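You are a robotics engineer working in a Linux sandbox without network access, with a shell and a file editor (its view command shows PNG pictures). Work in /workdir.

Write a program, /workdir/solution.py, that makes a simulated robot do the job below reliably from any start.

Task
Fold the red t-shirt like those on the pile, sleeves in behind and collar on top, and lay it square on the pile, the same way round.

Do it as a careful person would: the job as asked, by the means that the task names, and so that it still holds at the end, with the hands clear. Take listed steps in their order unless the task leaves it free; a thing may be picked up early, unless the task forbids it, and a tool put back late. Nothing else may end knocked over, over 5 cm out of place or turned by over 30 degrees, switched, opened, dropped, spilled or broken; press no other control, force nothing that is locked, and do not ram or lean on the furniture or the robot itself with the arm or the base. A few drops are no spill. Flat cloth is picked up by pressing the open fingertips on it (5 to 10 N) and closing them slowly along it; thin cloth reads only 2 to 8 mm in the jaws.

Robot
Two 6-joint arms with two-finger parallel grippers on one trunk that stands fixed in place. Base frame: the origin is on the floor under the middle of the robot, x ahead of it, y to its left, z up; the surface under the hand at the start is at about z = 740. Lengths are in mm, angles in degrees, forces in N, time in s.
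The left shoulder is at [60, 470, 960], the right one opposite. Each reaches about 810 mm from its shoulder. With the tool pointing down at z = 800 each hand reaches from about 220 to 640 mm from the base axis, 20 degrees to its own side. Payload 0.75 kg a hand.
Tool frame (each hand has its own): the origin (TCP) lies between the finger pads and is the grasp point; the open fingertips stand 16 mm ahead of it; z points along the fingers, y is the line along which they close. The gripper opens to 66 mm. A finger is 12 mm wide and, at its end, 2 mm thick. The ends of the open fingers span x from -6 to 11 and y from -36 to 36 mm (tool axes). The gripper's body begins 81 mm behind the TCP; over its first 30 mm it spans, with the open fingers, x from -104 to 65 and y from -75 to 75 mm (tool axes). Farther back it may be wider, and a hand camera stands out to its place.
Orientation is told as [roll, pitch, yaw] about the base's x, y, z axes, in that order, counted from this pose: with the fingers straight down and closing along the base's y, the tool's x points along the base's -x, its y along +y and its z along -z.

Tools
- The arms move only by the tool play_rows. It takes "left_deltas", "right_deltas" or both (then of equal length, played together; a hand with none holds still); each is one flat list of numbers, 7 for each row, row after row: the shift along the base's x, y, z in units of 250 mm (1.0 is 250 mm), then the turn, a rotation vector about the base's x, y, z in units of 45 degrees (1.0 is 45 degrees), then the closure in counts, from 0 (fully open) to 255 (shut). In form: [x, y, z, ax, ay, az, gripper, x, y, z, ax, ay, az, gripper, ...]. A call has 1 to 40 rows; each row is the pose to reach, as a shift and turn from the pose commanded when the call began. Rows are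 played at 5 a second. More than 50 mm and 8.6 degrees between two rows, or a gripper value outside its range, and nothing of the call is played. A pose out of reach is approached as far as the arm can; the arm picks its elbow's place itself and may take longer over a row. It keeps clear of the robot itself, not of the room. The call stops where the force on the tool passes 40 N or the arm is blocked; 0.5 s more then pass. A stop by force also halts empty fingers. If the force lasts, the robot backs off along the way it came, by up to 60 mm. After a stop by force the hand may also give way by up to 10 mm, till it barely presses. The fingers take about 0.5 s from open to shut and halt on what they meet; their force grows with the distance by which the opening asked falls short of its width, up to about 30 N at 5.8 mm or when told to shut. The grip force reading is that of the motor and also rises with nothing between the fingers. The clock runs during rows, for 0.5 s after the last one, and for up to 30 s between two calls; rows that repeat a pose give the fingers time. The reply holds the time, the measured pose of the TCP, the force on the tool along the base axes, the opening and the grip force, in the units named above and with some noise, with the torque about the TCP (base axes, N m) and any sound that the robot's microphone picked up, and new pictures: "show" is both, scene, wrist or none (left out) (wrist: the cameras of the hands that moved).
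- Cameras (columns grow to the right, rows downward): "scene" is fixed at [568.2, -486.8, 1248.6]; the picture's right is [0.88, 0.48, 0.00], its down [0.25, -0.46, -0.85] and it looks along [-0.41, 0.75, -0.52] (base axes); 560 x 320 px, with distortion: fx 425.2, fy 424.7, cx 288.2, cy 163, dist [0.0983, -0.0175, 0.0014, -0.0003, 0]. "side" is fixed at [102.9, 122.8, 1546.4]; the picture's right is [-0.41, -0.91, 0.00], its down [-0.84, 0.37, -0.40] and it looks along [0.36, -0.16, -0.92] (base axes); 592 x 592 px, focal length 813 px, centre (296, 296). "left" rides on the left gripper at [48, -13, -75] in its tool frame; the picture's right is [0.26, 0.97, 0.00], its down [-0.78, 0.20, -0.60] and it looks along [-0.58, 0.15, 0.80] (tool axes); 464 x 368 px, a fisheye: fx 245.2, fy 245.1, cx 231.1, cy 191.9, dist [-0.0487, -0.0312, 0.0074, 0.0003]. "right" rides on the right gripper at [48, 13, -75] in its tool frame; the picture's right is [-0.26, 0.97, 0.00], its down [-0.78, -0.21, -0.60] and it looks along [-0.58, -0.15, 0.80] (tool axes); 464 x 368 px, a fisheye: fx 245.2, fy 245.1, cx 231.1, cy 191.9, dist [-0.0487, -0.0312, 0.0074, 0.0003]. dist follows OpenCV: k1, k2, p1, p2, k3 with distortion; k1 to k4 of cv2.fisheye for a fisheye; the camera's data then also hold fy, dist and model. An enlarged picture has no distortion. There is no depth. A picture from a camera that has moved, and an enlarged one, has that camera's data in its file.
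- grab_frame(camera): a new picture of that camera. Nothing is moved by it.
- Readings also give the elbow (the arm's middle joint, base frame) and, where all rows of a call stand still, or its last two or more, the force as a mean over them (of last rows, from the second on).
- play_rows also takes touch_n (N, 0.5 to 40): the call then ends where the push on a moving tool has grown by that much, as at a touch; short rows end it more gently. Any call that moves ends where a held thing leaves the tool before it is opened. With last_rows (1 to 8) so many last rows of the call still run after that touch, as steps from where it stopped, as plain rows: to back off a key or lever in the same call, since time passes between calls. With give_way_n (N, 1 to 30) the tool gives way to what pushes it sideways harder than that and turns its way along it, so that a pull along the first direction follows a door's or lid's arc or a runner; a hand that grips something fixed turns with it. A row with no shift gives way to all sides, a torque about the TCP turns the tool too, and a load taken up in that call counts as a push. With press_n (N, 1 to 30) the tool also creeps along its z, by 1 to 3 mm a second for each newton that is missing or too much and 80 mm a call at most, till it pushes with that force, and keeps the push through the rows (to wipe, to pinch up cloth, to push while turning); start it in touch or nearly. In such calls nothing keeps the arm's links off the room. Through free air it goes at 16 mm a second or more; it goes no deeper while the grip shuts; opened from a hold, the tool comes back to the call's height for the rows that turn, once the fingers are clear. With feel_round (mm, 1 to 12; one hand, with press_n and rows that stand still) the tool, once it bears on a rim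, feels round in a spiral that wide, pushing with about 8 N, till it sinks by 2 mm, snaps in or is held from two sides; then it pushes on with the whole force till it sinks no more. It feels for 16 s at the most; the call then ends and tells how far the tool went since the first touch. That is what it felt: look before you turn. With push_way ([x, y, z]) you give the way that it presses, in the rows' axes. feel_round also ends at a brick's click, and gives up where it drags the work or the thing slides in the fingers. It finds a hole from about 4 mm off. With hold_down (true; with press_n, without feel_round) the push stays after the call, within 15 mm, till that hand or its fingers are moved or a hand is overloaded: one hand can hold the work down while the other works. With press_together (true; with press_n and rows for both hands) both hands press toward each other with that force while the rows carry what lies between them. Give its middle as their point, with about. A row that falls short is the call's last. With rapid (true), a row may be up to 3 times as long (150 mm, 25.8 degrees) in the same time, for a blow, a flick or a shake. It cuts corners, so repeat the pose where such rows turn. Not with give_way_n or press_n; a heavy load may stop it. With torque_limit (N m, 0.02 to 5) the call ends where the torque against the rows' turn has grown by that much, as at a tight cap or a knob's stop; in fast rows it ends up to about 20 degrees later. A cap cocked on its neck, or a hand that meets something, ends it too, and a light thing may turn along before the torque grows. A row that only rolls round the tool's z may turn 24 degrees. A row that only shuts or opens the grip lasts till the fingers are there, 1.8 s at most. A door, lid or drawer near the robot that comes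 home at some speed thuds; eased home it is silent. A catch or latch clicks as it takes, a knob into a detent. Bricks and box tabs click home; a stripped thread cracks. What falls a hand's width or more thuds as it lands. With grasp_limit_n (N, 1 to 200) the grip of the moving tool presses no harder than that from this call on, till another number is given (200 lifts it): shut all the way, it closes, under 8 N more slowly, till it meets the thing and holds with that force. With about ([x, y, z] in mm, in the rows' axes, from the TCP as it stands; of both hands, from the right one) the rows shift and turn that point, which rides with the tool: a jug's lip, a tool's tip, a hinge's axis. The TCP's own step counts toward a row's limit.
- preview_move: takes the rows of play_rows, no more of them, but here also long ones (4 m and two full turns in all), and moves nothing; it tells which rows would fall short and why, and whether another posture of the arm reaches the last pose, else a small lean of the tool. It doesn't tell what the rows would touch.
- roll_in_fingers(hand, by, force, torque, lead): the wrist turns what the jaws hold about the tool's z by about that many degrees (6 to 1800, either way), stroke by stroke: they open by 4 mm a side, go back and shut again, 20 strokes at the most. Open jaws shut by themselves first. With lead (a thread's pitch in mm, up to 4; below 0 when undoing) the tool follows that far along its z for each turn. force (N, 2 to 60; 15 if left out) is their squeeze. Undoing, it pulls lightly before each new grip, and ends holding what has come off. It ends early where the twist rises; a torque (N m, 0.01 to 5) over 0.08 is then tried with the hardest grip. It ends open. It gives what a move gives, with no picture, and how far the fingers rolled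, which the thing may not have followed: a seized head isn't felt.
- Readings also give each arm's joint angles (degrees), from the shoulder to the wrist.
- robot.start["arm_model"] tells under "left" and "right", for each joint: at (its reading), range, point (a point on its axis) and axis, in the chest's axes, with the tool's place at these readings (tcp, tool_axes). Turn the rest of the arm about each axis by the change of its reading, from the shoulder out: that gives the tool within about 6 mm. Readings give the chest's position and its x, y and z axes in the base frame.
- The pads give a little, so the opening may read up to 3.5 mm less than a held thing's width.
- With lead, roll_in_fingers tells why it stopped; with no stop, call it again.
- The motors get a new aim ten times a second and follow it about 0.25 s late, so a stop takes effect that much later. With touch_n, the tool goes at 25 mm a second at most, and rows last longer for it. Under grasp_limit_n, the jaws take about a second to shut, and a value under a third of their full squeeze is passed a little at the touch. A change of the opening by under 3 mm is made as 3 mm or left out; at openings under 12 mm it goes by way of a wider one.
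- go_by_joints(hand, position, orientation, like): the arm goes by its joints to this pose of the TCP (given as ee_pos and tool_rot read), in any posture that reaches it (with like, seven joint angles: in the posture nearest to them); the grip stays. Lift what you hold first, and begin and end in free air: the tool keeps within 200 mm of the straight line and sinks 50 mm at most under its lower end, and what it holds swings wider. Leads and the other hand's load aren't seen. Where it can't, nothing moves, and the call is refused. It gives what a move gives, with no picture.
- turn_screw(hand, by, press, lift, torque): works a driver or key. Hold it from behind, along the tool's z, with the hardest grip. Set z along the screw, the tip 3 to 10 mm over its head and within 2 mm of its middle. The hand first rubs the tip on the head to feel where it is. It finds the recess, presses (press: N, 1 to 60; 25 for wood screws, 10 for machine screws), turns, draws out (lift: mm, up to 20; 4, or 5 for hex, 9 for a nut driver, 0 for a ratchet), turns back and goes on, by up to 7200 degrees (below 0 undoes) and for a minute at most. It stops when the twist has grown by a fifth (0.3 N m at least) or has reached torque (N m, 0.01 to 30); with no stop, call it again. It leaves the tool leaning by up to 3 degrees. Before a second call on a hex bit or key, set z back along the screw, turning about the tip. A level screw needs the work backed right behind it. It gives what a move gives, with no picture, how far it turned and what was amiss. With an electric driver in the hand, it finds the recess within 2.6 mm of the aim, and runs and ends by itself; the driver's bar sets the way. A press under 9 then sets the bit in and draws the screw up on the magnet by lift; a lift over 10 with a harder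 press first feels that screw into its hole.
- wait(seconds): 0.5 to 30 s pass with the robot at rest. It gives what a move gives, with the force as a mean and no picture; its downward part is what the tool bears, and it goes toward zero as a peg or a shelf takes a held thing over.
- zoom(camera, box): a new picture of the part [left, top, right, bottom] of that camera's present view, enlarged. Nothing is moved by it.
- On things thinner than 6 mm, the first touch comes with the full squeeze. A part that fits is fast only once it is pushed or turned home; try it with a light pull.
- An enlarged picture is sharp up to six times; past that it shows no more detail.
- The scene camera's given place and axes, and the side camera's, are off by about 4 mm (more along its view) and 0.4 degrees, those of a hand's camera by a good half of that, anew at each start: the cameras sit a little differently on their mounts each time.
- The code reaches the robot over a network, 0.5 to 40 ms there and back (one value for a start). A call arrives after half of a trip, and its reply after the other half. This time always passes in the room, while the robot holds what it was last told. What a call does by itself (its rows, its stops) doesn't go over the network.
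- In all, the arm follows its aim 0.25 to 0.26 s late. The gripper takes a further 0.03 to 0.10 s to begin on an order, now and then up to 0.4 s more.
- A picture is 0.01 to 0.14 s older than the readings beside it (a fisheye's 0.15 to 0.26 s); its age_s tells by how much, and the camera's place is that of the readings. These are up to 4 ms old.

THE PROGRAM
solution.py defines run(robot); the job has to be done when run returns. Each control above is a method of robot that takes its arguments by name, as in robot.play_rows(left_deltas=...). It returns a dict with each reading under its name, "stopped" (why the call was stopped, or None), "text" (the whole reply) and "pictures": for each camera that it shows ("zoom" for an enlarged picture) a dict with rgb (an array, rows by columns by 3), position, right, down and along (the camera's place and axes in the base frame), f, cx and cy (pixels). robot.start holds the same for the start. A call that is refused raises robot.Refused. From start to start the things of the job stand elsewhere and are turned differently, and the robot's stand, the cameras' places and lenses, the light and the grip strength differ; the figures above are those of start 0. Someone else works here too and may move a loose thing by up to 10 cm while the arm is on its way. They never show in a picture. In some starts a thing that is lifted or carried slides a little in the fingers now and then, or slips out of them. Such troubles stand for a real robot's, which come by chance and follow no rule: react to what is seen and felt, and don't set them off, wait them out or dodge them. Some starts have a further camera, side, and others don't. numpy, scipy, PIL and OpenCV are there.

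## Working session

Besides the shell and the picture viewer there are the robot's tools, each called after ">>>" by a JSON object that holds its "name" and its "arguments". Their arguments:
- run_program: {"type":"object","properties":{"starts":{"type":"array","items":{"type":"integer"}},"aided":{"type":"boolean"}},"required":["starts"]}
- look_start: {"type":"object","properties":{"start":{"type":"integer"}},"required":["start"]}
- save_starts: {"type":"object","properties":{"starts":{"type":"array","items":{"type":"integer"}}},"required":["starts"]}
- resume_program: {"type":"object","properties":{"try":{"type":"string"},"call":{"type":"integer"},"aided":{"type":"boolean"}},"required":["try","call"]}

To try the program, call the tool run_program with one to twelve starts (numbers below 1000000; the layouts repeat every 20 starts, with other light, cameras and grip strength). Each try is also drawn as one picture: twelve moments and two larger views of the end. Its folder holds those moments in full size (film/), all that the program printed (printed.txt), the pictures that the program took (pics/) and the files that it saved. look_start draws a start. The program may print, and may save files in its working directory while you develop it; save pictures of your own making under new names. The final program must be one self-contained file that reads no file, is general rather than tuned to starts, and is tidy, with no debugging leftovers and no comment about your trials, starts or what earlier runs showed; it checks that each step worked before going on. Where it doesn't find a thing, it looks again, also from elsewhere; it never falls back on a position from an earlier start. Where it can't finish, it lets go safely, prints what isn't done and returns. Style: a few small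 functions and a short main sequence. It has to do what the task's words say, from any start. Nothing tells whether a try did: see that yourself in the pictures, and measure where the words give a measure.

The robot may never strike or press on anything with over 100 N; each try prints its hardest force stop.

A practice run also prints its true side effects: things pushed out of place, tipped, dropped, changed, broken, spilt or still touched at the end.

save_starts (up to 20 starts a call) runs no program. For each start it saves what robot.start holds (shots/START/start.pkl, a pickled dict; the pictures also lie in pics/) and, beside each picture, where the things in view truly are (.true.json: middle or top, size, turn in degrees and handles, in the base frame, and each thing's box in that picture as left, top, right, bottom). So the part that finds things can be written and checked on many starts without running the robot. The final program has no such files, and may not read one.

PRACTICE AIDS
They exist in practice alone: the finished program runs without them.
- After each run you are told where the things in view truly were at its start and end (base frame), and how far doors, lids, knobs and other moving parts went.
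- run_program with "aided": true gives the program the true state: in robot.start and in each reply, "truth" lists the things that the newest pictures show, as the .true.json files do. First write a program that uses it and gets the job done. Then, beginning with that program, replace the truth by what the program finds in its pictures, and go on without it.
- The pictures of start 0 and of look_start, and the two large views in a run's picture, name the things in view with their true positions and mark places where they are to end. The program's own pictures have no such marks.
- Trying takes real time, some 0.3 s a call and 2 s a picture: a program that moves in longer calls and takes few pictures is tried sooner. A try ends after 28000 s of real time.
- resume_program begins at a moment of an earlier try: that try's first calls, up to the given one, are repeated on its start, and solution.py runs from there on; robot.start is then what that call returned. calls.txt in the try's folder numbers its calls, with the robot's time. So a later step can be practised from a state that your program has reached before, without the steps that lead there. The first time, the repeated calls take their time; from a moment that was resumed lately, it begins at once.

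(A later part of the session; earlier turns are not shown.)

```bash
cd /workdir; cat dev/b_act.py; cat dev/c_dev.py; cat dev/e8.py; cat dev/mk.py
```

```text
# ---------------------------------------------------------------- the shirt

class Shirt:
    """The shirt's pose and, for each folded side, its half width at both ends and where it begins."""

    def __init__(self):
        self.pose = vec(200, 0, 0)
        self.sides = {}

    def shape(self, sides=None):
        halves = {h: HALF_SHIRT for h in HANDS}
        for h, (near, far, begin) in (sides or self.sides).items():
            top = np.interp(far, HALF_SHIRT[5:2:-1, 1], HALF_SHIRT[5:2:-1, 0])
            halves[h] = np.array([(begin, near), (top, far), *HALF_SHIRT[5:]])
        return np.r_[halves['right'] * (1, -1), halves['left'][-2::-1]]

    def outline(self):
        return place(self.pose, self.shape())

    def locate(self, pics):
        def sides(values):
            return dict(zip(self.sides, values[3:].reshape(-1, 3)))

        z = TABLE + 1 + 1.5 * len(self.sides)
        pose = rough_pose(self.shape(), pics, z, (280, 620, -220, 220), self.pose[2] + np.arange(-40, 41, 5))
        values, views, seen = fit(lambda v: place(v, self.shape(sides(v))),
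                                  np.concatenate([pose, *self.sides.values()]),
                                  np.r_[25, 25, 5, np.tile([20, 20, 8], len(self.sides))], pics, z)
        self.pose, self.sides = values[:3], sides(values)
        return views, seen


def survey(arms, shirt):
    arms.move({h: [(vec(300, 200 * SIDE[h], 1010), Rot.identity(), 66), (None, None, None, 2)] for h in HANDS})
    pics = [arms.picture(c) for c in (*HANDS, *arms.fixed_cameras)]
    views, seen = shirt.locate(pics)
    for pic, view in zip(pics[:2], views):
        frame = swing(pic['hand'], pic['tip'])
        change = Rot.from_matrix(camera_axes(view).T @ camera_axes(pic))
        arms.skew[pic['hand']] = frame.inv() * change * frame * arms.skew[pic['hand']]
    note('survey', shirt.pose, shirt.sides, 'seen', round(seen, 2), [np.degrees(s.as_rotvec()) for s in arms.skew.values()])
    if seen < 0.4:
        raise Trouble('shirt not found')


def must(done, what):
    if not done:
        raise Trouble(what)


def slide(arms, shirt, pose, spots, bulge=0):
    """Presses shut fingertips on the spots (hand: place on the shirt, yaw) and slides it to pose."""
    middle = np.mean([spot for spot, _ in spots.values()], axis=0)
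    start, end = place(shirt.pose, middle), place(pose, middle)
    end = end + 9 * unit(end - start)
    turn = pose[2] - shirt.pose[2]

    def waypoint(h, t, height, rows=1):
        spot, yaw = spots[h]
        spot = spot - middle + unit(spot - middle) * P['taut'] * min(1, 6 * t)
        centre = start + (end - start) * t + (0, bulge * np.sin(np.pi * t))
        tip = at(centre + turned(spot, shirt.pose[2] + turn * t), height)
        return tip, posture(h, tip, yaw + turn * t), 0, rows

    steps = np.linspace(0, 1, int(max(np.linalg.norm(end - start) / 16, abs(turn) / P['spin'], 2)) + 1)
    must(arms.move({h: [waypoint(h, 0, 110), waypoint(h, 0, 20, 3), waypoint(h, 0, -P['sdepth'], 2), (None,)]
                    + [waypoint(h, t, -P['sdepth']) for t in steps[1:]] + [(None,), waypoint(h, 1, 110, 3)] for h in spots}), 'slide')
    shirt.pose = pose


def pinch(arms, shirt, grips, z=TABLE + 1):
    """grips: hand -> dict(edge, inward, yaw, lean, gap, bite, tilt, stay). Gives where each hand's cloth lay."""
    held = {}
    for attempt in range(3):
        todo = {h: g for h, g in grips.items() if h not in held}
        edge = {h: place(shirt.pose, g['edge']) for h, g in todo.items()}
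        inward = {h: turned(g['inward'], shirt.pose[2]) for h, g in todo.items()}
        tilt = {h: g['tilt'] + (0, 3, -3)[attempt] for h, g in todo.items()}
        half = {h: min(g['gap'] + 6 * attempt, 66) / 2 for h, g in todo.items()}
        across = {h: half[h] * np.cos(np.radians(tilt[h])) for h in todo}
        rise = {h: half[h] * np.sin(np.radians(tilt[h])) for h in todo}
        bite = {h: g['bite'] + 4 * attempt for h, g in todo.items()}
        mid = {h: at(edge[h] + inward[h] * (bite[h] - across[h]), rise[h]) for h in todo}
        rot = {h: posture(h, mid[h] + np.r_[inward[h] * across[h] * g['stay'] / 2, 0], g['yaw'] + shirt.pose[2], g['lean'] - inward[h] * tilt[h]) for h, g in todo.items()}
        up = vec(0, 0, 1)
        must(arms.move({h: [(mid[h] + up * (60 if attempt else 110), rot[h], 2 * half[h]), (mid[h] + up * 36, None, None, 2), (None, None, None, 2)] for h in todo}), 'reach for pinch')
        for h in todo:
            shift = near_shift(arms.picture(h), shirt.outline(), edge[h], z)
            note('shift', h, shift)
            if shift is not None:
                mid[h] += np.r_[shift, 0]
        aim = {h: mid[h] - arms.lag(h) * (1, 1, 0) for h in todo}
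        must(arms.move({h: [(aim[h] + up * 32,), (aim[h] + up * 16, None, None, 2)] for h in todo}), 'lower')
        aim = {h: mid[h] - arms.lag(h) * (1, 1, 0) - up * P['depth'] for h in todo}
        shut = {h: vec(*(inward[h] * across[h] * g['stay']), -0.8 * rise[h]) for h, g in todo.items()}
        must(arms.move({h: [(aim[h], None, None, 2)] for h in todo}), 'press')
        ok = arms.move({h: [(aim[h] + shut[h], None, 0, 5), (None,)] for h in todo})
        arms.move({h: [(at(mid[h] + shut[h], 10), None, 0, 2)] for h in todo})
        for h, g in todo.items():
            note('pinch', h, attempt, arms.gap(h), {k: g[k] for k in ('gap', 'bite', 'tilt', 'stay')})
            if arms.gap(h) > 1:
                held[h] = g['edge'] + g['inward'] * bite[h]
        if len(held) == len(grips):
            return held
    raise Trouble('pinch')


def mirrored(point, a, b):
    along = unit(b - a)
    return 2 * (a + along * ((point - a) @ along)) - point


def fold(arms, shirt, grips, crease, pose):
    """Pinches two edge points, draws the shirt to pose and lays them over across the crease."""
    held = pinch(arms, shirt, grips)
    pull, over, clear = {}, {}, {}
    for h, g in grips.items():
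        a, b = place(pose, held[h]), place(pose, mirrored(held[h], *crease))
        way = unit(b - a)
        radius = np.linalg.norm(b - a) / 2
        b = b + way * g['beyond']
        yaw0 = g['yaw'] + pose[2]
        yaw1 = yaw0 + 2 * (heading(way) - heading(turned(g['inward'], pose[2])) + 180) % 720 - 360
        rows = max(np.linalg.norm(at(a) - arms.aim[h][0]) / 20, 2)
        pull[h] = [(at(a, g['carry']), posture(h, at(a, g['carry']), yaw0, g['lean']), 0, rows)]
        over[h] = []
        for t in np.linspace(0, 1, P['n'] + 1)[1:]:
            tip = at(a + (b - a) * t, radius * g['arc'] * (1 - abs(2 * t - 1) ** 1.5) + g['carry'] * (1 - t) + g['land'] * t)
            over[h].append((tip, posture(h, tip, yaw0 + (yaw1 - yaw0) * t, g['lean'] + way * g['follow'] * t)))
        out, off = at(b + way * g['sweep'], g['land'] + 10), at(b + way * g['sweep'] * (1 if g['follow'] else 0), 120)
        clear[h] = [(None, None, 22), (out, posture(h, out, yaw1, g['lean'] + way * g['follow']), 22, 3), (off, posture(h, off, yaw1, g['lean']), 22, 3)]
    must(arms.move(pull), 'pull')
    must(min(arms.gap(h) for h in grips) > 1, 'lost in pull')
    must(arms.move(over), 'over')
    note('landed', [arms.gap(h) for h in grips])
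    must(arms.move(clear), 'clear')
    shirt.pose = pose


def fold_side(arms, shirt, hand, width, grip_pose, work_pose):
    s, other = SIDE[hand], OTHER[hand]
    if hand == 'right':
        spots = {'left': (vec(325, 170), 0), 'right': (vec(70, 20), 0)}
    else:
        spots = {'right': (vec(405, -20), 0), 'left': (vec(70, -8), 0)} if P['bare'] else {'right': (vec(300, 22 - shirt.sides['right'][1]), 0), 'left': (vec(70, -8), 0)}
    slide(arms, shirt, grip_pose, spots)
    survey(arms, shirt)
    cuff = HALF_SHIRT[2:4] * (1, s)
    along = unit(cuff[1] - cuff[0])
    common = dict(lean=vec(0, 0), gap=P['gap'], bite=P['bite'], tilt=P['tilt'], stay=P['stay'], carry=10)
    grips = {hand: dict(common, edge=cuff[0] + P['s'] * (cuff[1] - cuff[0]), inward=turned(along, -90 * s), yaw=heading(along),
                        arc=P['arc1'], land=14, follow=0, beyond=P['b1'], sweep=25),
             other: dict(common, edge=vec(26, s * HALF_SHIRT[0, 1]), inward=vec(0, -s), yaw=0,
                         arc=P['arc2'], land=8, follow=P['follow'], beyond=P['b2'], sweep=20)}
    fold(arms, shirt, grips, (vec(0, s * width[0]), vec(425, s * width[1])), work_pose)
    shirt.sides[hand] = vec(*width, 0)
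    survey(arms, shirt)


def fold_hem(arms, shirt, apex, angle=0):
    grips = {}
    for h in HANDS:
        s, side = SIDE[h], shirt.sides[h]
        begin = (shirt.sides['left'][2] + shirt.sides['right'][2]) / 2
        grips[h] = dict(lean=vec(0, P['klean'] * s), gap=P['kgap'], bite=P['kbite'], tilt=P['ktilt'], stay=0)
        if P['kside']:
            grips[h].update(edge=vec(begin + P['ku'], s * side[0]), inward=vec(0, -s), yaw=0)
        else:
            grips[h].update(edge=vec(begin, s * (side[0] - 20)), inward=vec(1, 0), yaw=90 * s)
    held = pinch(arms, shirt, grips, TABLE + 3)
    way, high = turned((1, 0), angle), P['high']
    up, over, clear = {}, {}, {}
    for h, g in grips.items():
        yaw = g['yaw'] + angle
        top = apex + turned((0, SIDE[h] * ((held['left'][1] - held['right'][1]) / 2 + P['ktaut'])), angle)
        end = top + way * (445 - 2 * held[h][0] - high + P['kb'])
        tip = at(top, high)
        up[h] = [(tip, posture(h, tip, yaw, g['lean']), 0, 12)]
        over[h] = []
        for t in np.linspace(0, 1, 13)[1:]:
            tip = at(top + (end - top) * t, P['kland'] + (high - P['kland']) * (1 - t ** P['kpow']))
            over[h].append((tip, posture(h, tip, yaw, g['lean'] + way * P['kfollow'] * t)))
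        out = end + turned(np.multiply(P['ksweep'], (1, SIDE[h])), angle)
        out, off = at(out, P['kland'] + 6), at(out, 120)
        clear[h] = [(None, None, 22), (out, posture(h, out, yaw, g['lean'] + way * P['kfollow']), 22, 3), (off, posture(h, off, yaw, g['lean']), 22, 3)]
    must(arms.move(up), 'up')
    must(arms.move(over), 'over')
    note('landed', [arms.gap(h) for h in grips])
    must(arms.move(clear), 'clear')
    shirt.pose = vec(0, 0, angle)
    shirt.sides = {h: vec(shirt.sides[h][:2].mean(), shirt.sides[h][1], 215) for h in HANDS}
    survey(arms, shirt)


def carry(arms, shirt, pile, top):
    h = 'right'
    left, right = shirt.sides['left'], shirt.sides['right']
    begin = (left[2] + right[2]) / 2
    centre = vec((begin + 436) / 2, (left[:2].mean() - right[:2].mean()) / 2)
    far, which = P['corner']
    s, side = SIDE[which], shirt.sides[which]
    corner = vec(np.interp(side[1], HALF_SHIRT[5:2:-1, 1], HALF_SHIRT[5:2:-1, 0]), s * side[1]) if far else vec(side[2], s * side[0])
    e = 1 if far else -1
    edge, inward = {'diag': (corner, unit(vec(-e, -s))), 'side': (corner - (e * P['cin'], 0), vec(0, -s)),
                    'end': (corner - (0, s * P['cin']), vec(-e, 0))}[P['how']]
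    turn = pile[2] - shirt.pose[2]
    yaw = (heading(inward) - 90 + 90) % 180 - 90
    lever = corner - centre
    turn += (heading(lever * (1, -1)) - heading(-lever) + 180) % 360 - 180
    yaw = min((yaw - 180, yaw, yaw + 180), key=lambda y: max(abs(y + shirt.pose[2] - 60), abs(y + shirt.pose[2] + turn - 5)))
    grip = dict(edge=edge, inward=inward, yaw=yaw, lean=vec(0, 0), gap=P['cgap'], bite=P['cbite'], tilt=P['ctilt'], stay=P['cstay'])
    held = pinch(arms, shirt, {h: grip}, TABLE + 6)[h]
    tip = vec(330, 330, 980)
    arms.move({'left': [(tip, posture('left', tip, -90, (0, 35)), 66)]})
    yaw += shirt.pose[2]
    hang = np.linalg.norm(held - centre + lever)
    p, n = arms.aim[h][0][:2], turned(-unit(lever), shirt.pose[2])
    p1, p2 = at(p + n * P['cpeel'] * 0.3, hang * 0.55), at(p + n * P['cpeel'], hang + 25)
    must(arms.move({h: [(p1, posture(h, p1, yaw), 0, 7), (p2, posture(h, p2, yaw), 0, 7), (None,)]}), 'lift')
    snap(arms, 'left', h)
    goal = place(pile, (held - centre) * (1, -1))
    foot = place(pile, -lever * (1, -1))
    way = unit(goal - foot)
    high = top - TABLE + hang + 20
    s0 = at(foot - way * P['cback'], high)
    p3 = at(p2[:2] + (s0 - p2)[:2] * 0.25, high)
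    tip = vec(330, 0, 1000)
    must(arms.move({h: [(p3, posture(h, p3, yaw + turn * 0.25), 0, 6), (s0, posture(h, s0, yaw + turn), 0, 18), (None, None, None, 4)],
                    'left': [(None,), (tip, posture('left', tip, -90, (0, 35))), (None,)]}), 'carry')
    snap(arms, 'left', h)
    yaw += turn
    s1, s2 = s0 - (0, 0, 20 + P['cover']), vec(*goal, top + P['cland'])
    path = [(s1, posture(h, s1, yaw), 0, 3)]
    for t in np.linspace(0, 1, 17)[1:]:
        q = s1 + (s2 - s1) * vec(t, t, t ** P['cpow'])
        path.append((q, posture(h, q, yaw, way * P['clean'] * min(1, 1.3 * t)), 0))
    must(arms.move({h: path[:9]}), 'lay')
    snap(arms, 'left')
    must(arms.move({h: path[9:] + [(None,)]}), 'lay')
    snap(arms, 'left', h)
    w, up = np.r_[way, 0], vec(0, 0, 1)
    must(arms.move({h: [(q, posture(h, q, yaw, way * P['clean'] * k), 30, n) for q, k, n in ((s2 + up * 4, 1, 1), (s2 + w * 35 + up * 10, 1, 4), (s2 + w * 40 + up * 130, 0.3, 1))]}), 'release')
    look_at_pile(arms, pile)
    snap(arms, 'left')


def look_at_pile(arms, pile):
    tip = vec(pile[0] + 70, pile[1], 1000)
    yaw = arms.rot('right').as_euler('zyx', degrees=True)[0]
    arms.move({'right': [(tip, posture('right', tip, yaw / 2), 66), (tip, posture('right', tip, 0, (22, 0)), 66), (None, None, None, 2)]})
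    snap(arms, 'right')

import time, builtins, traceback
np.set_printoptions(precision=1, suppress=True, linewidth=220)
def note(*a):
    with open('log.txt','a') as f: builtins.print(*a,file=f)
def snap(arms,*cams):
    for c in cams:
        if c in HANDS or c in arms.fixed_cameras: arms.picture(c)
T0=time.time()
_move=Arms.move
def move(s,paths):
    import sys
    ok=_move(s,paths); l=s.reading; fr=sys._getframe(1)
    for h in paths: note(f"  {fr.f_code.co_name}:{fr.f_lineno} t={l['time_s']:.1f}/{time.time()-T0:.0f} {h[0]} aim={s.aim[h][0]} lag={s.lag(h)} F={l[h+'_wrist_force']} gap={s.gap(h)}")
    if not ok: note('   >>',[x for x in l['text'].split('\n') if not x.startswith(('left_','right_','time_s','chest'))])
    return ok
Arms.move=move
def variant(robot): return VARIANT.get(tuple(int(round(v)) for v in robot.start['pictures']['scene']['position'][:2]),0)
P={}
BASE=dict(sdepth=3,depth=7,n=14,gap=38,bite=24,tilt=4,stay=0,s=0.55,arc1=0.65,arc2=0.8,b1=-6,b2=-4,follow=15,bare=1,taut=2,spin=4,
  apex=(272,-30),x2=215,ku=22,
  klean=10,kgap=40,kbite=26,ktilt=6,kside=1,high=205,ktaut=3,kb=7,kland=22,kpow=1.3,kfollow=0,ksweep=(10,14),
  corner=(0,'right'),how='diag',cin=22,cgap=58,cbite=44,ctilt=12,cstay=0.3,cpeel=40,cback=0,cover=15,cpow=1.0,cland=16,clean=40)
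BOW=dict(cback=50,cover=45,cpow=1.6); EDGE=dict(cgap=48,cbite=36)
VAR=[dict(),
 dict(corner=(0,'left'),ktaut=7,clean=20),
 dict(corner=(1,'right'),kfollow=20),
 dict(BOW,cstay=0.8,ksweep=(20,0)),
 dict(BOW,corner=(1,'right'),cstay=0.8,kpow=1.8),
 dict(EDGE,how='side',kside=0,x2=250,ksweep=(25,5),ktilt=2,klean=14),
 dict(EDGE,corner=(0,'left'),how='end',clean=20,apex=(290,-50),ku=32),
 dict(EDGE,corner=(1,'right'),how='side',cin=30,kgap=34,kbite=20),
 dict(BOW,**EDGE,corner=(0,'left'),how='side',clean=15,kside=0,x2=250,ksweep=(25,5),ktilt=2,klean=14,kfollow=25),
 dict(EDGE,corner=(1,'left'),how='side',cin=30,apex=(262,-70),kland=32),
 dict(corner=(0,'left'),cgap=66,cbite=58,cpeel=100,clean=15,ktaut=0),
 dict(corner=(1,'right'),cgap=66,cbite=58,cpeel=100,clean=15,kb=20)]
def run(robot):
    P.update(BASE); P.update(VAR[variant(robot)]); note(VAR[variant(robot)])
    t=max((t for t in robot.start['truth'] if t['name'].startswith('folded')),key=lambda t:t['centre'][2]); pile=vec(*t['centre'][:2],t['yaw']+90)
    arms,shirt=Arms(robot),Shirt()
    try:
        survey(arms,shirt)
        look_at_pile(arms,pile)
        fold_side(arms,shirt,'right',(89,91),vec(228,106,0),vec(205,0,0))
        r=shirt.sides['right']; w=np.clip(182-r[:2],84,100)
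        fold_side(arms,shirt,'left',w,vec(230,-106,0),vec(P['x2'],10 if P['x2']<230 else 45,0))
        fold_hem(arms,shirt,vec(*P['apex']))
        carry(arms,shirt,pile,802)
    except Trouble as e: note('ABORT',e); print('ABORT',e)
    except Exception: note(traceback.format_exc()); print('CRASH')
import sys,pickle
# mk.py lib exp starts...
lib,exp=sys.argv[1:3]; keys={}
for n,i in enumerate(sys.argv[3:]):
    s=pickle.load(open(f'/workdir/shots/{i}/start.pkl','rb')); keys[tuple(int(round(v)) for v in s['pictures']['scene']['position'][:2])]=n
open('/workdir/solution.py','w').write(''.join(open('/workdir/dev/'+l).read()+'\n' for l in lib.split(','))+f'\nVARIANT={keys!r}\n'+open('/workdir/dev/'+exp).read())
```

```bash
cd /workdir; cat dev/old_b10.py | sed -n '/^def turn_round/,$p'; cat dev/e7.py; cat dev/mock.py; cat dev/mix.py
```

```text
def turn_round(arms, shirt, angle):
    left, right = shirt.sides['left'], shirt.sides['right']
    neck = vec(*P['neck'])
    pose = vec(*(neck - turned((430, 0), angle - 180)), angle - 180)
    slide(arms, shirt, pose, {'left': (vec(P['hemspot'], right[0] - left[0]), 80), 'right': (vec(410, 0), 90 + P['ryaw'])}, 40)
    survey(arms, shirt)


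def fold_collar(arms, shirt, apex):
    grips = {}
    for h in HANDS:
        s, side = -SIDE[h], shirt.sides[OTHER[h]]
        v = side[1] - P['kin']
        u = np.interp(v, HALF_SHIRT[5:2:-1, 1], HALF_SHIRT[5:2:-1, 0])
        grips[h] = dict(lean=vec(0, P['klean'] * SIDE[h]), gap=P['kgap'], bite=P['kbite'], tilt=P['ktilt'], stay=0)
        if P['kside']:
            grips[h].update(edge=vec(402, s * side[1]), inward=vec(0, -s), yaw=180 + P['kyaw'] * SIDE[h])
        else:
            grips[h].update(edge=vec(u, s * v), inward=vec(-1, 0), yaw=np.clip(shirt.pose[2] + 180 + 90 * SIDE[h], -103, 103) - shirt.pose[2])
    held = pinch(arms, shirt, grips, TABLE + 3)
    angle = shirt.pose[2] + 180
    way, high = turned((1, 0), angle), P['high']
    up, over, clear = {}, {}, {}
    for h, g in grips.items():
        yaw = g['yaw'] + shirt.pose[2]
        top = apex + turned((0, -held[h][1] + SIDE[h] * P['ktaut']), angle)
        hem = held[h][0] + 25 - high
        end = top + way * (hem + held[h][0] - 2 * 213 + 10 + P['kb'])
        tip = at(top, high)
        up[h] = [(tip, posture(h, tip, yaw, g['lean']), 0, 12)]
        over[h] = []
        for t in np.linspace(0, 1, 13)[1:]:
            tip = at(top + (end - top) * t, P['kland'] + (high - P['kland']) * (1 - t ** P['kpow']))
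            over[h].append((tip, posture(h, tip, yaw, g['lean'] + way * P['kfollow'] * t)))
        out = end + (way + turned((0, SIDE[h] * P['kout']), angle)) * P['ksweep']
        out, off = at(out, P['kland'] + 6), at(out, 120)
        clear[h] = [(None, None, 22), (out, posture(h, out, yaw, g['lean'] + way * P['kfollow']), 22, 3), (off, posture(h, off, yaw, g['lean']), 22, 3)]
    must(arms.move(up), 'up')
    snap(arms, 'side', 'scene', 'right')
    must(arms.move(over), 'over')
    note('landed', [arms.gap(h) for h in grips])
    snap(arms, 'right')
    must(arms.move(clear), 'clear')
    shirt.pose = vec(0, 0, angle)
    shirt.sides = {h: vec(shirt.sides[OTHER[h]][:2].mean(), shirt.sides[OTHER[h]][1], 213) for h in HANDS}
    survey(arms, shirt)


def tow_path(start, end, arm, count=36):
    """A path for a point of cloth that trails behind it. start, end: (x, y, heading of the trailing part)."""
    t = np.linspace(0, 1, count + 1)[:, None]

    def follow(bends):
        path = start[:2] + (end - start)[:2] * t + t * (1 - t) * ((1 - t) * bends[:2] + t * bends[2:]) * 100
        angles, strain = [start[2]], []
        for step in np.diff(path, axis=0):
            off = np.radians((heading(step) - angles[-1] + 180) % 360 - 180)
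            strain.append(off)
            angles.append(angles[-1] + np.degrees(np.sin(off) * np.linalg.norm(step) / arm))
        return path, np.array(angles), np.array(strain)

    def misses(bends):
        path, angles, strain = follow(bends)
        return np.r_[(angles[-1] - end[2]) / 2, strain ** 2 * 2, np.maximum(215 - path[:-4, 0], 0) / 10, bends / 30]

    return follow(least_squares(misses, np.zeros(4)).x)


def tow(arms, shirt, pile, top):
    h = 'right'
    left, right = shirt.sides['left'], shirt.sides['right']
    begin = (left[2] + right[2]) / 2
    centre = vec((begin + 440) / 2, (left[:2].mean() - right[:2].mean()) / 2)
    if P['gu'] == 'far':
        edge, inward = vec(np.interp(right[1], HALF_SHIRT[5:2:-1, 1], HALF_SHIRT[5:2:-1, 0]), -right[1]), turned((0, 1), 45)
    elif P['gu'] == 'near':
        edge, inward = vec(right[2], -right[0]), turned((0, 1), -45)
    else:
        u = centre[0] + P['gu']
        edge, inward = vec(u, -np.interp(u, (begin, 425), right[:2])), vec(0, 1)
    yaw = heading(inward) - 90
    grip = dict(edge=edge, inward=inward, yaw=yaw, lean=vec(0, 0), gap=P['cgap'], bite=P['cbite'], tilt=P['ctilt'], stay=P['cstay'])
    held = pinch(arms, shirt, {h: grip}, TABLE + 6)[h]
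    arms.move({'left': [(vec(330, 120, 1020), posture('left', vec(330, 120, 1020), -90, (0, 15)), 66)]})
    snap(arms, 'left', h)
    lever = held - centre
    start = vec(*arms.aim[h][0][:2], shirt.pose[2] + heading(lever))
    end = vec(*place(pile, lever), pile[2] + heading(lever))
    path, angles, strain = tow_path(start, end, np.linalg.norm(lever) + 3700 / np.linalg.norm(lever) + 15)
    note('tow', start, end, angles[-1], np.degrees(strain[::5]), path[::6].T)
    gone = np.r_[0, np.cumsum(np.linalg.norm(np.diff(path, axis=0), axis=1))]
    off = np.max(abs(turned(path - pile[:2], -pile[2])) - (115, 95), axis=1)
    low = top - TABLE + P['cland']
    entry = gone[np.argmax(off < 15)]
    heights = np.interp(gone, (0, max(entry - 170, 1), max(entry - 20, 2), entry + 20, gone[-1]), (12, 20, P['ch'], P['ch'], low))
    points = []
    for q, a, z, g in zip(path, angles, heights, gone):
        tip = at(q, z)
        points.append((tip, posture(h, tip, yaw + a - heading(lever), turned((P['clean'] * min(1, g / 150), 0), a)), 0))
    for k, part in enumerate((points[1:17], points[17:24], points[24:31], points[31:])):
        paths = {h: part}
        if k == 0:
            tip = vec(330, -60, 1020)
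            paths['left'] = [(None,)] * 15 + [(tip, posture('left', tip, -90, (0, 25)))]
        must(arms.move(paths), 'tow')
        snap(arms, 'left')
    snap(arms, h)
    way = np.r_[-turned(inward, pile[2]), 0]
    tip, up = points[-1][0], vec(0, 0, 1)
    must(arms.move({h: [(None, None, 30), (tip + way * 30 + up * 4, None, 30, 4), (tip + way * 36 + up * 110, None, 30, 3)]}), 'release')
    look_at_pile(arms, pile)
    snap(arms, 'left')


def look_at_pile(arms, pile):
    tip = vec(max(pile[0] - 70, 270), pile[1], 990)
    arms.move({'right': [(tip, posture('right', tip, pile[2], (25, 0)), 66), (None, None, None, 2)]})
    snap(arms, 'right')
BASE=dict(sdepth=3,depth=6,n=14,gap=38,bite=24,tilt=4,stay=0,s=0.55,arc1=0.65,arc2=0.8,b1=-6,b2=-4,follow=15,bare=1,taut=2,spin=4,
  neck=(272,0),hemspot=110,ryaw=0,angle=0,apex=(262,0),
  kin=16,klean=10,kgap=40,kbite=26,ktilt=3,kside=0,kyaw=0,high=205,ktaut=2,kb=0,kland=20,kpow=1.3,kfollow=0,kout=0.3,ksweep=25,
  gu='far',cgap=56,cbite=42,ctilt=12,cstay=0.3,ch=80,cland=14,clean=0)
CW=dict(angle=-32,neck=(315,110),apex=(265,70),ryaw=30,hemspot=175); CCW=dict(angle=32,neck=(315,-90),apex=(350,-70))
VAR=[dict(CW),
 dict(CW,ch=115,kside=1,bare=0,clean=30),
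 dict(gu=0,cgap=46,cbite=34,kfollow=25,taut=5),
 dict(gu=0,cgap=46,cbite=34,ch=140,kpow=1.8,spin=6,clean=30),
 dict(CW,gu=50,cgap=46,cbite=34,ch=100,kgap=34,kbite=20),
 dict(CCW,gu=-55,cgap=46,cbite=34,ch=100,kside=1,kfollow=25),
 dict(CCW,gu='near',high=190,sdepth=1),
 dict(CCW,gu=-92,cgap=46,cbite=34,ch=110,kland=30,clean=30),
 dict(CW,gu=72,cgap=46,cbite=34,kfollow=25,ksweep=40),
 dict(gu=-40,cgap=46,cbite=34,apex=(300,0),kgap=50,kbite=36,bare=0),
 dict(CW,gu=30,cgap=46,cbite=34,ch=120,kside=1,kgap=34,kbite=20),
 dict(CW,ch=230,kpow=1.0,kland=12,taut=0)]
def run(robot):
    P.update(BASE); P.update(VAR[variant(robot)]); note(VAR[variant(robot)])
    t=max((t for t in robot.start['truth'] if t['name'].startswith('folded')),key=lambda t:t['centre'][2]); pile=vec(*t['centre'][:2],t['yaw']+90)
    arms,shirt=Arms(robot),Shirt()
    try:
        survey(arms,shirt)
        look_at_pile(arms,pile)
        fold_side(arms,shirt,'right',(91,91),vec(228,106,0),vec(205,0,0))
        r=shirt.sides['right']; w=np.clip(182-r[:2],84,100)
        fold_side(arms,shirt,'left',w,vec(230,-106,0),vec(205,0,0))
        turn_round(arms,shirt,P['angle'])
        fold_collar(arms,shirt,vec(*P['apex']))
        tow(arms,shirt,pile,802)
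    except Trouble as e: note('ABORT',e); print('ABORT',e)
    except Exception: note(traceback.format_exc()); print('CRASH')
import sys,os,pickle,numpy as np,cv2
from scipy.spatial.transform import Rotation as Rot
from cam import start
st=int(sys.argv[1]); os.makedirs('/tmp/mock',exist_ok=True); os.chdir('/tmp/mock'); open('log.txt','w').close()
G={}; exec(compile(open('/workdir/solution.py').read(),'solution.py','exec'),G)
D=G['FINGERS_DOWN']
class Arm:
    def __init__(s,m):
        s.m=m; s.q0=np.radians(m['at']); s.q=s.q0.copy(); s.ax=np.array(m['axis']); s.pt=np.array(m['point'])+[0,0,960]
        s.p0=np.array(m['tcp'])+[0,0,960]; s.R0=Rot.from_matrix(np.array(m['tool_axes']).T); s.rng=np.array(m['range']); s.ext=np.array([[999.,-999]]*7)
    def fk(s,q):
        R=np.eye(3); t=np.zeros(3); A=[];Pt=[]
        for i in range(7):
            A.append(R@s.ax[i]); Pt.append(R@s.pt[i]+t)
            r=Rot.from_rotvec(s.ax[i]*(q[i]-s.q0[i])).as_matrix(); t=t+R@(s.pt[i]-r@s.pt[i]); R=R@r
        p=R@s.p0+t; A=np.array(A); return p,Rot.from_matrix(R)*s.R0,np.vstack([np.cross(A,p-np.array(Pt)).T,A.T*200])
    def ik(s,p,R):
        for _ in range(30):
            a,b,J=s.fk(s.q); e=np.r_[p-a,(R*b.inv()).as_rotvec()*200]
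            if np.linalg.norm(e)<.3: break
            s.q=s.q+np.clip(np.linalg.solve(J.T@J+30*np.eye(7),J.T@e),-.3,.3)
        d=np.degrees(s.q); s.ext[:,0]=np.minimum(s.ext[:,0],d); s.ext[:,1]=np.maximum(s.ext[:,1],d)
        bad=[i for i in range(7) if i!=2 and not s.rng[i,0]+1.5<d[i]<s.rng[i,1]-1.5]
        return (bad,d.round(),round(np.linalg.norm(e))) if bad or np.linalg.norm(e)>2 else None
class Robot:
    class Refused(Exception): pass
    def __init__(s):
        s.start=start(st); s.t=0; s.n=0
        import json,glob
        tr=[t for f in glob.glob(f'/workdir/shots/{st}/pics/*.true.json') for t in (lambda d: d if isinstance(d,list) else d.get('things',d))(json.load(open(f)))]
        s.start['truth']=tr; s.r={k:v for k,v in s.start.items() if k!='pictures'}
        s.arm={h:Arm(s.start['arm_model'][h]) for h in ('left','right')}
        s.cam={}
        for h in s.arm:
            p=s.start['pictures'][h]; R=Rot.from_euler('xyz',s.r[h+'_tool_rot'],degrees=True).as_matrix()
            s.cam[h]=(R.T@(np.array(p['position'])-s.r[h+'_ee_pos']),{k:R.T@p[k] for k in('right','down','along')})
    def play_rows(s,**kw):
        for h in s.arm:
            if h+'_deltas' not in kw: continue
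            rows=np.array(kw[h+'_deltas']).reshape(-1,7); assert len(rows)<=40
            d=np.diff(np.vstack([np.zeros(7),rows]),axis=0); assert np.linalg.norm(d[:,:3],axis=1).max()*250<50,'long'
            p0=np.array(s.r[h+'_ee_pos']); R0=Rot.from_euler('xyz',s.r[h+'_tool_rot'],degrees=True); told=False; Rp=R0
            for row in rows:
                p=p0+row[:3]*250; R=Rot.from_rotvec(np.radians(row[3:6]*45))*R0; assert np.degrees((R*Rp.inv()).magnitude())<8.6; Rp=R
                b=s.arm[h].ik(p,R*D)
                if b and not told:
                    f=sys._getframe(1)
                    while f.f_code.co_name in('move','must'): f=f.f_back
                    print('LIMIT',f.f_code.co_name,f.f_lineno,h,p.round(),b); told=True
            s.r[h+'_ee_pos']=list(p); s.r[h+'_tool_rot']=list(R.as_euler('xyz',degrees=True)); s.r[h+'_finger_gap']=max(2.5,66*(1-rows[-1,6]/255))
        s.t+=len(rows)*.2+.5; s.n+=1; s.r['time_s']=s.t; s.r['text']=''; return dict(s.r)
    def grab_frame(s,camera):
        p=dict(s.start['pictures'][camera]); s.n+=1
        if camera in s.cam:
            R=Rot.from_euler('xyz',s.r[camera+'_tool_rot'],degrees=True).as_matrix(); o,A=s.cam[camera]
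            p['position']=list(R@o+s.r[camera+'_ee_pos']); p.update({k:list(R@v) for k,v in A.items()})
        im=np.full_like(p['rgb'],(200,180,140))
        for poly,z in WORLD():
            X=np.dstack(np.meshgrid(np.arange(poly[:,0].min(),poly[:,0].max(),.5),np.arange(poly[:,1].min(),poly[:,1].max(),.5)))
            m=np.zeros(X.shape[:2],np.uint8); cv2.fillPoly(m,[np.int32((poly-X[0,0])*2)],1); Q=X[m>0]
            u,v=G['pixels'](p,np.c_[Q,np.full(len(Q),z)]); u=np.int32(u+.5); v=np.int32(v+.5); ok=(u>=0)&(v>=0)&(u<im.shape[1])&(v<im.shape[0])
            k=np.zeros(im.shape[:2],np.uint8); k[v[ok],u[ok]]=1; im[cv2.morphologyEx(k,cv2.MORPH_CLOSE,np.ones((3,3)))>0]=(190,70,65)
        p['rgb']=im; return {**s.r,'pictures':{camera:p}}
true=G['Shirt'](); true.pose=np.array([190.,0,0]); rb=Robot()
pl=max((t for t in rb.start['truth'] if t['name'].startswith('folded')),key=lambda t:t['centre'][2]); PILE=np.array([*pl['centre'][:2],pl['yaw']+90])
def WORLD(): return [(true.outline(),742),(G['place'](PILE,np.array([(-115,-95),(115,-95),(115,95),(-115,95.)])),802)]
_s,_f=G['slide'],G['fold']
def slide(arms,shirt,pose,*a): r=_s(arms,shirt,pose,*a); true.pose=pose.copy(); return r
def fold(arms,shirt,grips,crease,pose):
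    r=_f(arms,shirt,grips,crease,pose); true.pose=pose.copy(); a,b=crease
    if abs(a[0]-b[0])>100: true.sides['left' if a[1]>0 else 'right']=np.array([abs(a[1]),abs(b[1]),0])
    else:
        for h in true.sides: true.sides[h][2]=a[0]
    return r
G['slide'],G['fold']=slide,fold
_sv=G['survey']
def survey(arms,shirt):
    if shirt.sides and shirt.sides['right'][2]>100 and true.sides['right'][2]<100:
        true.sides={h:v.copy() for h,v in shirt.sides.items()}; a=shirt.pose[2]; true.pose=np.r_[np.array(G['P']['apex'])+G['turned']((13-215,0),a),a]
    return _sv(arms,shirt)
G['survey']=survey
G['run'](rb); print(st,'time',round(rb.t),'calls',rb.n)
if len(sys.argv)>2:
    for h in rb.arm: print(h,rb.arm[h].ext.round().T)
import sys,glob
from cam import *; from montage import montage
run=sys.argv[1]; ims=[];L=[]; what=sys.argv[2].split(','); cols=int(sys.argv[3]); w=int(sys.argv[4])
for st in sys.argv[5:]:
    d=f'/workdir/runs/{run}_start{st}/pics/'
    for k in what:
        cam={'s':'side','l':'left','r':'right','e':'right','c':'scene'}[k[0]]; fs=sorted(glob.glob(d+f'*_{cam}.png'))
        try: f=fs[int(k[1:] or -1)]
        except IndexError: ims.append(np.zeros((300,330,3),np.uint8)); L.append(''); continue
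        p=load(f); c=p['position']
        if k[0]=='s': im=topview(p,z=750,x0=190,x1=690,y0=-275,y1=275,s=1.6)
        elif k[0]=='e':
            import re
            t=open(f'/workdir/runs/{run}_start{st}/printed.txt').read()
            im=topview(p,z=815,x0=c[0]-250,x1=c[0]+130,y0=c[1]-210,y1=c[1]+210,s=1.25)
        elif k[0]=='c': im=p['rgb'][:,:350]
        else: im=p['rgb'][0:320,55:405]
        ims.append(im); L.append(f'{st} {f[-len(cam)-8:-4]}')
montage(ims,'/workdir/dev/m1.png',cols,w,L)
```

View /workdir/start0/pics/000_scene.png

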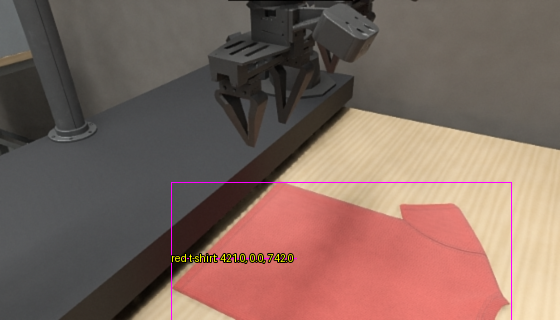

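View /workdir/runs/010_start13/film.png

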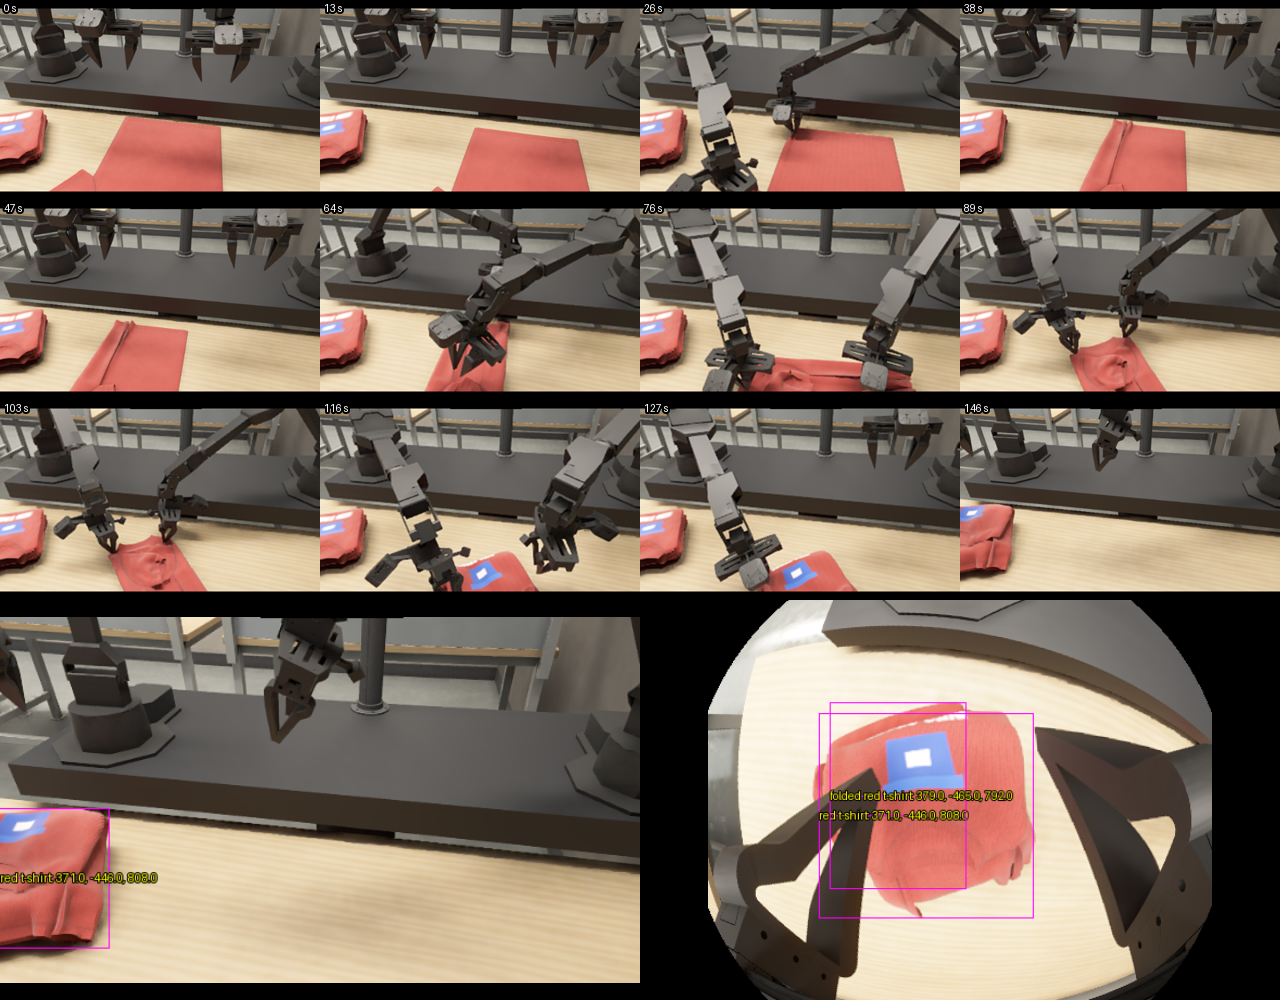

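```bash
cd /workdir/dev; python3 mix.py 010 l-7,l-6,l-5,l-4,l-3,l-2,r-2,l-1 4 350 13; tail -32 ../runs/010_start13/log.txt | cut -c1-230; cat ../runs/010_start13/printed.txt | tail -20; cat cam.py montage.py
```

```text
  pinch:403 t=101.9/1006 l aim=[273.5 -11.7 759.4] lag=[0.6 5.6 2.1] F=[-0.1, 2.5, 0.4] gap=45.7
  pinch:406 t=102.8/1013 l aim=[274.  -14.4 738.9] lag=[0.1 7.3 3.7] F=[-1.9, 4.8, 4.5] gap=45.7
  pinch:407 t=105.4/1037 l aim=[274.  -14.4 737. ] lag=[3.2 3.  7. ] F=[-0.6, 3.4, 5.3] gap=2.3
  pinch:408 t=106.3/1045 l aim=[274.6  -8.8 751. ] lag=[-0.   3.2 -6.2] F=[3.2, -5.4, -2.5] gap=2.3
pinch left 1 2.3 {'gap': 40, 'bite': 26, 'tilt': 3, 'stay': 0}
  fold_collar:507 t=109.3/1072 l aim=[297.5  -0.2 946. ] lag=[ -1.8   2.1 -15. ] F=[0.5, -0.6, -3.0] gap=2.3
  fold_collar:507 t=109.3/1072 r aim=[ 402.7 -139.9  946. ] lag=[ -5.1  -0.7 -11.1] F=[-0.6, 0.5, -1.8] gap=2.0
  fold_collar:509 t=112.4/1103 l aim=[460.4 122.4 771. ] lag=[-7.2  3.4  0.6] F=[-2.5, 2.2, 0.7] gap=2.3
  fold_collar:509 t=112.4/1103 r aim=[571.8 -12.6 771. ] lag=[-6.6  1.9 -2.5] F=[-2.7, -0.4, 1.9] gap=2.0
landed [2.3, 2.0]
  fold_collar:512 t=116.4/1133 l aim=[475.8 143.4 861. ] lag=[ -6.    2.  -13.8] F=[-0.1, 0.0, -2.2] gap=22.3
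  fold_collar:512 t=116.4/1133 r aim=[596.3  -3.6 861. ] lag=[ -6.   -1.9 -27.1] F=[3.0, 2.0, -1.2] gap=22.0
  survey:344 t=120.0/1138 l aim=[ 300.  200. 1010.] lag=[ 2.  -1.1 -1. ] F=[2.5, -3.4, 0.6] gap=66.1
  survey:344 t=120.0/1138 r aim=[ 300. -200. 1010.] lag=[1.9 0.1 0. ] F=[1.8, 3.6, 1.1] gap=65.9
survey [ 230.7 -151.2   37.7] {'left': array([123.5, 107.2, 213.4]), 'right': array([105.5,  99.9, 211. ])} seen 0.83 [array([-0.2,  0.2,  3.3]), array([-0.9,  0.2,  3.6])]
  pinch:396 t=123.0/1148 r aim=[473.  -81.8 781.8] lag=[-4.6  0.2  2.1] F=[0.6, 0.2, 1.2] gap=46.1
shift right [-5.  -7.5]
  pinch:403 t=124.2/1156 r aim=[472.6 -89.5 761.8] lag=[-4.   1.2  2.4] F=[-1.0, 1.0, 1.9] gap=46.1
  pinch:406 t=125.1/1165 r aim=[472.  -90.5 742.8] lag=[-3.2  2.   6.4] F=[0.0, 0.5, 4.4] gap=46.1
  pinch:407 t=126.8/1182 r aim=[467.9 -85.1 739. ] lag=[-2.4  3.1 11.5] F=[-3.4, -2.0, 12.1] gap=7.7
  pinch:408 t=127.8/1191 r aim=[463.9 -83.9 751. ] lag=[0.8 0.3 0.9] F=[5.3, 4.2, 5.4] gap=7.0
pinch right 0 7.0 {'gap': 46, 'bite': 34, 'tilt': 12, 'stay': 0.3}
  tow:553 t=130.7/1223 l aim=[ 330.  120. 1020.] lag=[-3.7  0.2  0.1] F=[-3.0, 3.7, -2.3] gap=66.1
tow [ 463.9  -83.9 -102.2] [ 335.3 -556.9 -115. ] -114.85804761253739 [  8.1   9.4   6.1   0.5  -5.6 -10.5 -13.1 -13.1] [[ 463.9  462.   461.6  455.8  437.4  399.6  335.3]
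 [ -83.9 -145.2 -211.8 -285.1 -366.3 -456.4 -556.9]]
  tow:574 t=135.4/1270 r aim=[ 458.8 -259.9  839.9] lag=[-3.5  2.4 -4.7] F=[4.0, 1.2, -1.9] gap=5.0
  tow:574 t=135.4/1270 l aim=[ 330.  -60. 1020.] lag=[-1.3  4.3 -2.7] F=[-3.2, 5.7, -2.3] gap=66.1
  tow:574 t=137.3/1289 r aim=[ 441.6 -352.1  846.4] lag=[-2.3  3.1 -1.8] F=[3.5, 1.7, -1.7] gap=5.0
  tow:574 t=139.3/1313 r aim=[ 399.6 -456.4  831.6] lag=[-2.2  3.3  2.7] F=[3.8, -0.2, -1.4] gap=5.0
  tow:574 t=141.1/1338 r aim=[ 335.3 -556.9  816. ] lag=[1.3 4.4 5.6] F=[3.1, -0.7, 0.1] gap=5.0
  tow:579 t=143.5/1361 r aim=[ 350.5 -589.5  926. ] lag=[-1.8  4.9 -2. ] F=[-0.2, 0.5, -2.2] gap=30.1
  look_at_pile:586 t=145.7/1364 r aim=[ 316. -448.  990.] lag=[-3.8  1.2  4.2] F=[-2.7, -1.1, -1.3] gap=66.1
import numpy as np, cv2, pickle, json
from PIL import Image
def project(pic, P):
    P=np.asarray(P,float)
    R=np.array([pic['right'],pic['down'],pic['along']],float)
    c=(P-np.asarray(pic['position'],float))@R.T
    z=c[...,2]; model=pic.get('model'); fx=pic['f']; fy=pic.get('fy',fx)
    if model=='fisheye':
        r=np.hypot(c[...,0],c[...,1])+1e-9
        th=np.arctan2(r,z); k=pic['dist']; t2=th*th
        d=th*(1+t2*(k[0]+t2*(k[1]+t2*(k[2]+t2*k[3]))))
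        x=c[...,0]/r*d; y=c[...,1]/r*d; ok=th<1.2
    else:
        zz=np.maximum(z,1e-3); x=c[...,0]/zz; y=c[...,1]/zz; r2=x*x+y*y; ok=(z>1)&(r2<1.5)
        if model=='radial':
            k1,k2,p1,p2,k3=pic['dist']; g=1+r2*(k1+r2*(k2+r2*k3))
            x,y=x*g+2*p1*x*y+p2*(r2+2*x*x), y*g+p1*(r2+2*y*y)+2*p2*x*y
    u=fx*x+pic['cx']; v=fy*y+pic['cy']
    return np.stack([np.where(ok,u,-1e4),np.where(ok,v,-1e4)],-1)
def topview(pic,z=742,x0=100,x1=750,y0=-620,y1=350,s=1.0):
    # row 0 = x1 (far), col 0 = y1 (left)
    xs=np.arange(x1,x0,-s); ys=np.arange(y1,y0,-s)
    X,Y=np.meshgrid(xs,ys,indexing='ij')
    uv=project(pic,np.stack([X,Y,np.full_like(X,z)],-1)).astype(np.float32)-0.5
    return cv2.remap(np.ascontiguousarray(pic['rgb']),uv[...,0],uv[...,1],cv2.INTER_LINEAR)
def grid(im,x0=100,x1=750,y0=-620,y1=350,s=1.0,step=100):
    im=im.copy()
    for x in range(int(np.ceil(x0/step))*step,int(x1),step):
        r=int((x1-x)/s); cv2.line(im,(0,r),(im.shape[1],r),(0,255,255),1); cv2.putText(im,str(x),(2,r-2),0,0.4,(0,255,255))
    for y in range(int(np.ceil(y0/step))*step,int(y1),step):
        c=int((y1-y)/s); cv2.line(im,(c,0),(c,im.shape[0]),(0,255,255),1); cv2.putText(im,str(y),(c+2,12),0,0.4,(0,255,255))
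    return im
def load(png):
    d=json.load(open(png[:-4]+'.json')); d['rgb']=np.array(Image.open(png).convert('RGB')); return d
def start(i): return pickle.load(open(f'/workdir/shots/{i}/start.pkl','rb'))
import sys, numpy as np
from PIL import Image, ImageDraw
def montage(files, out, cols=4, w=None, labels=None):
    ims=[Image.open(f).convert('RGB') if isinstance(f,str) else Image.fromarray(f) for f in files]
    if w: ims=[i.resize((w,int(i.height*w/i.width)),Image.LANCZOS) for i in ims]
    W=max(i.width for i in ims);H=max(i.height for i in ims)
    rows=(len(ims)+cols-1)//cols
    M=Image.new('RGB',(W*cols,H*rows))
    for k,i in enumerate(ims):
        M.paste(i,((k%cols)*W,(k//cols)*H))
        lab=labels[k] if labels else (files[k][-28:] if isinstance(files[k],str) else str(k))
        ImageDraw.Draw(M).text(((k%cols)*W+3,(k//cols)*H+3),lab,fill=(255,255,0))
    M.save(out)
if __name__=='__main__':
    montage(sys.argv[4:],sys.argv[1],int(sys.argv[2]),int(sys.argv[3]) or None)
```

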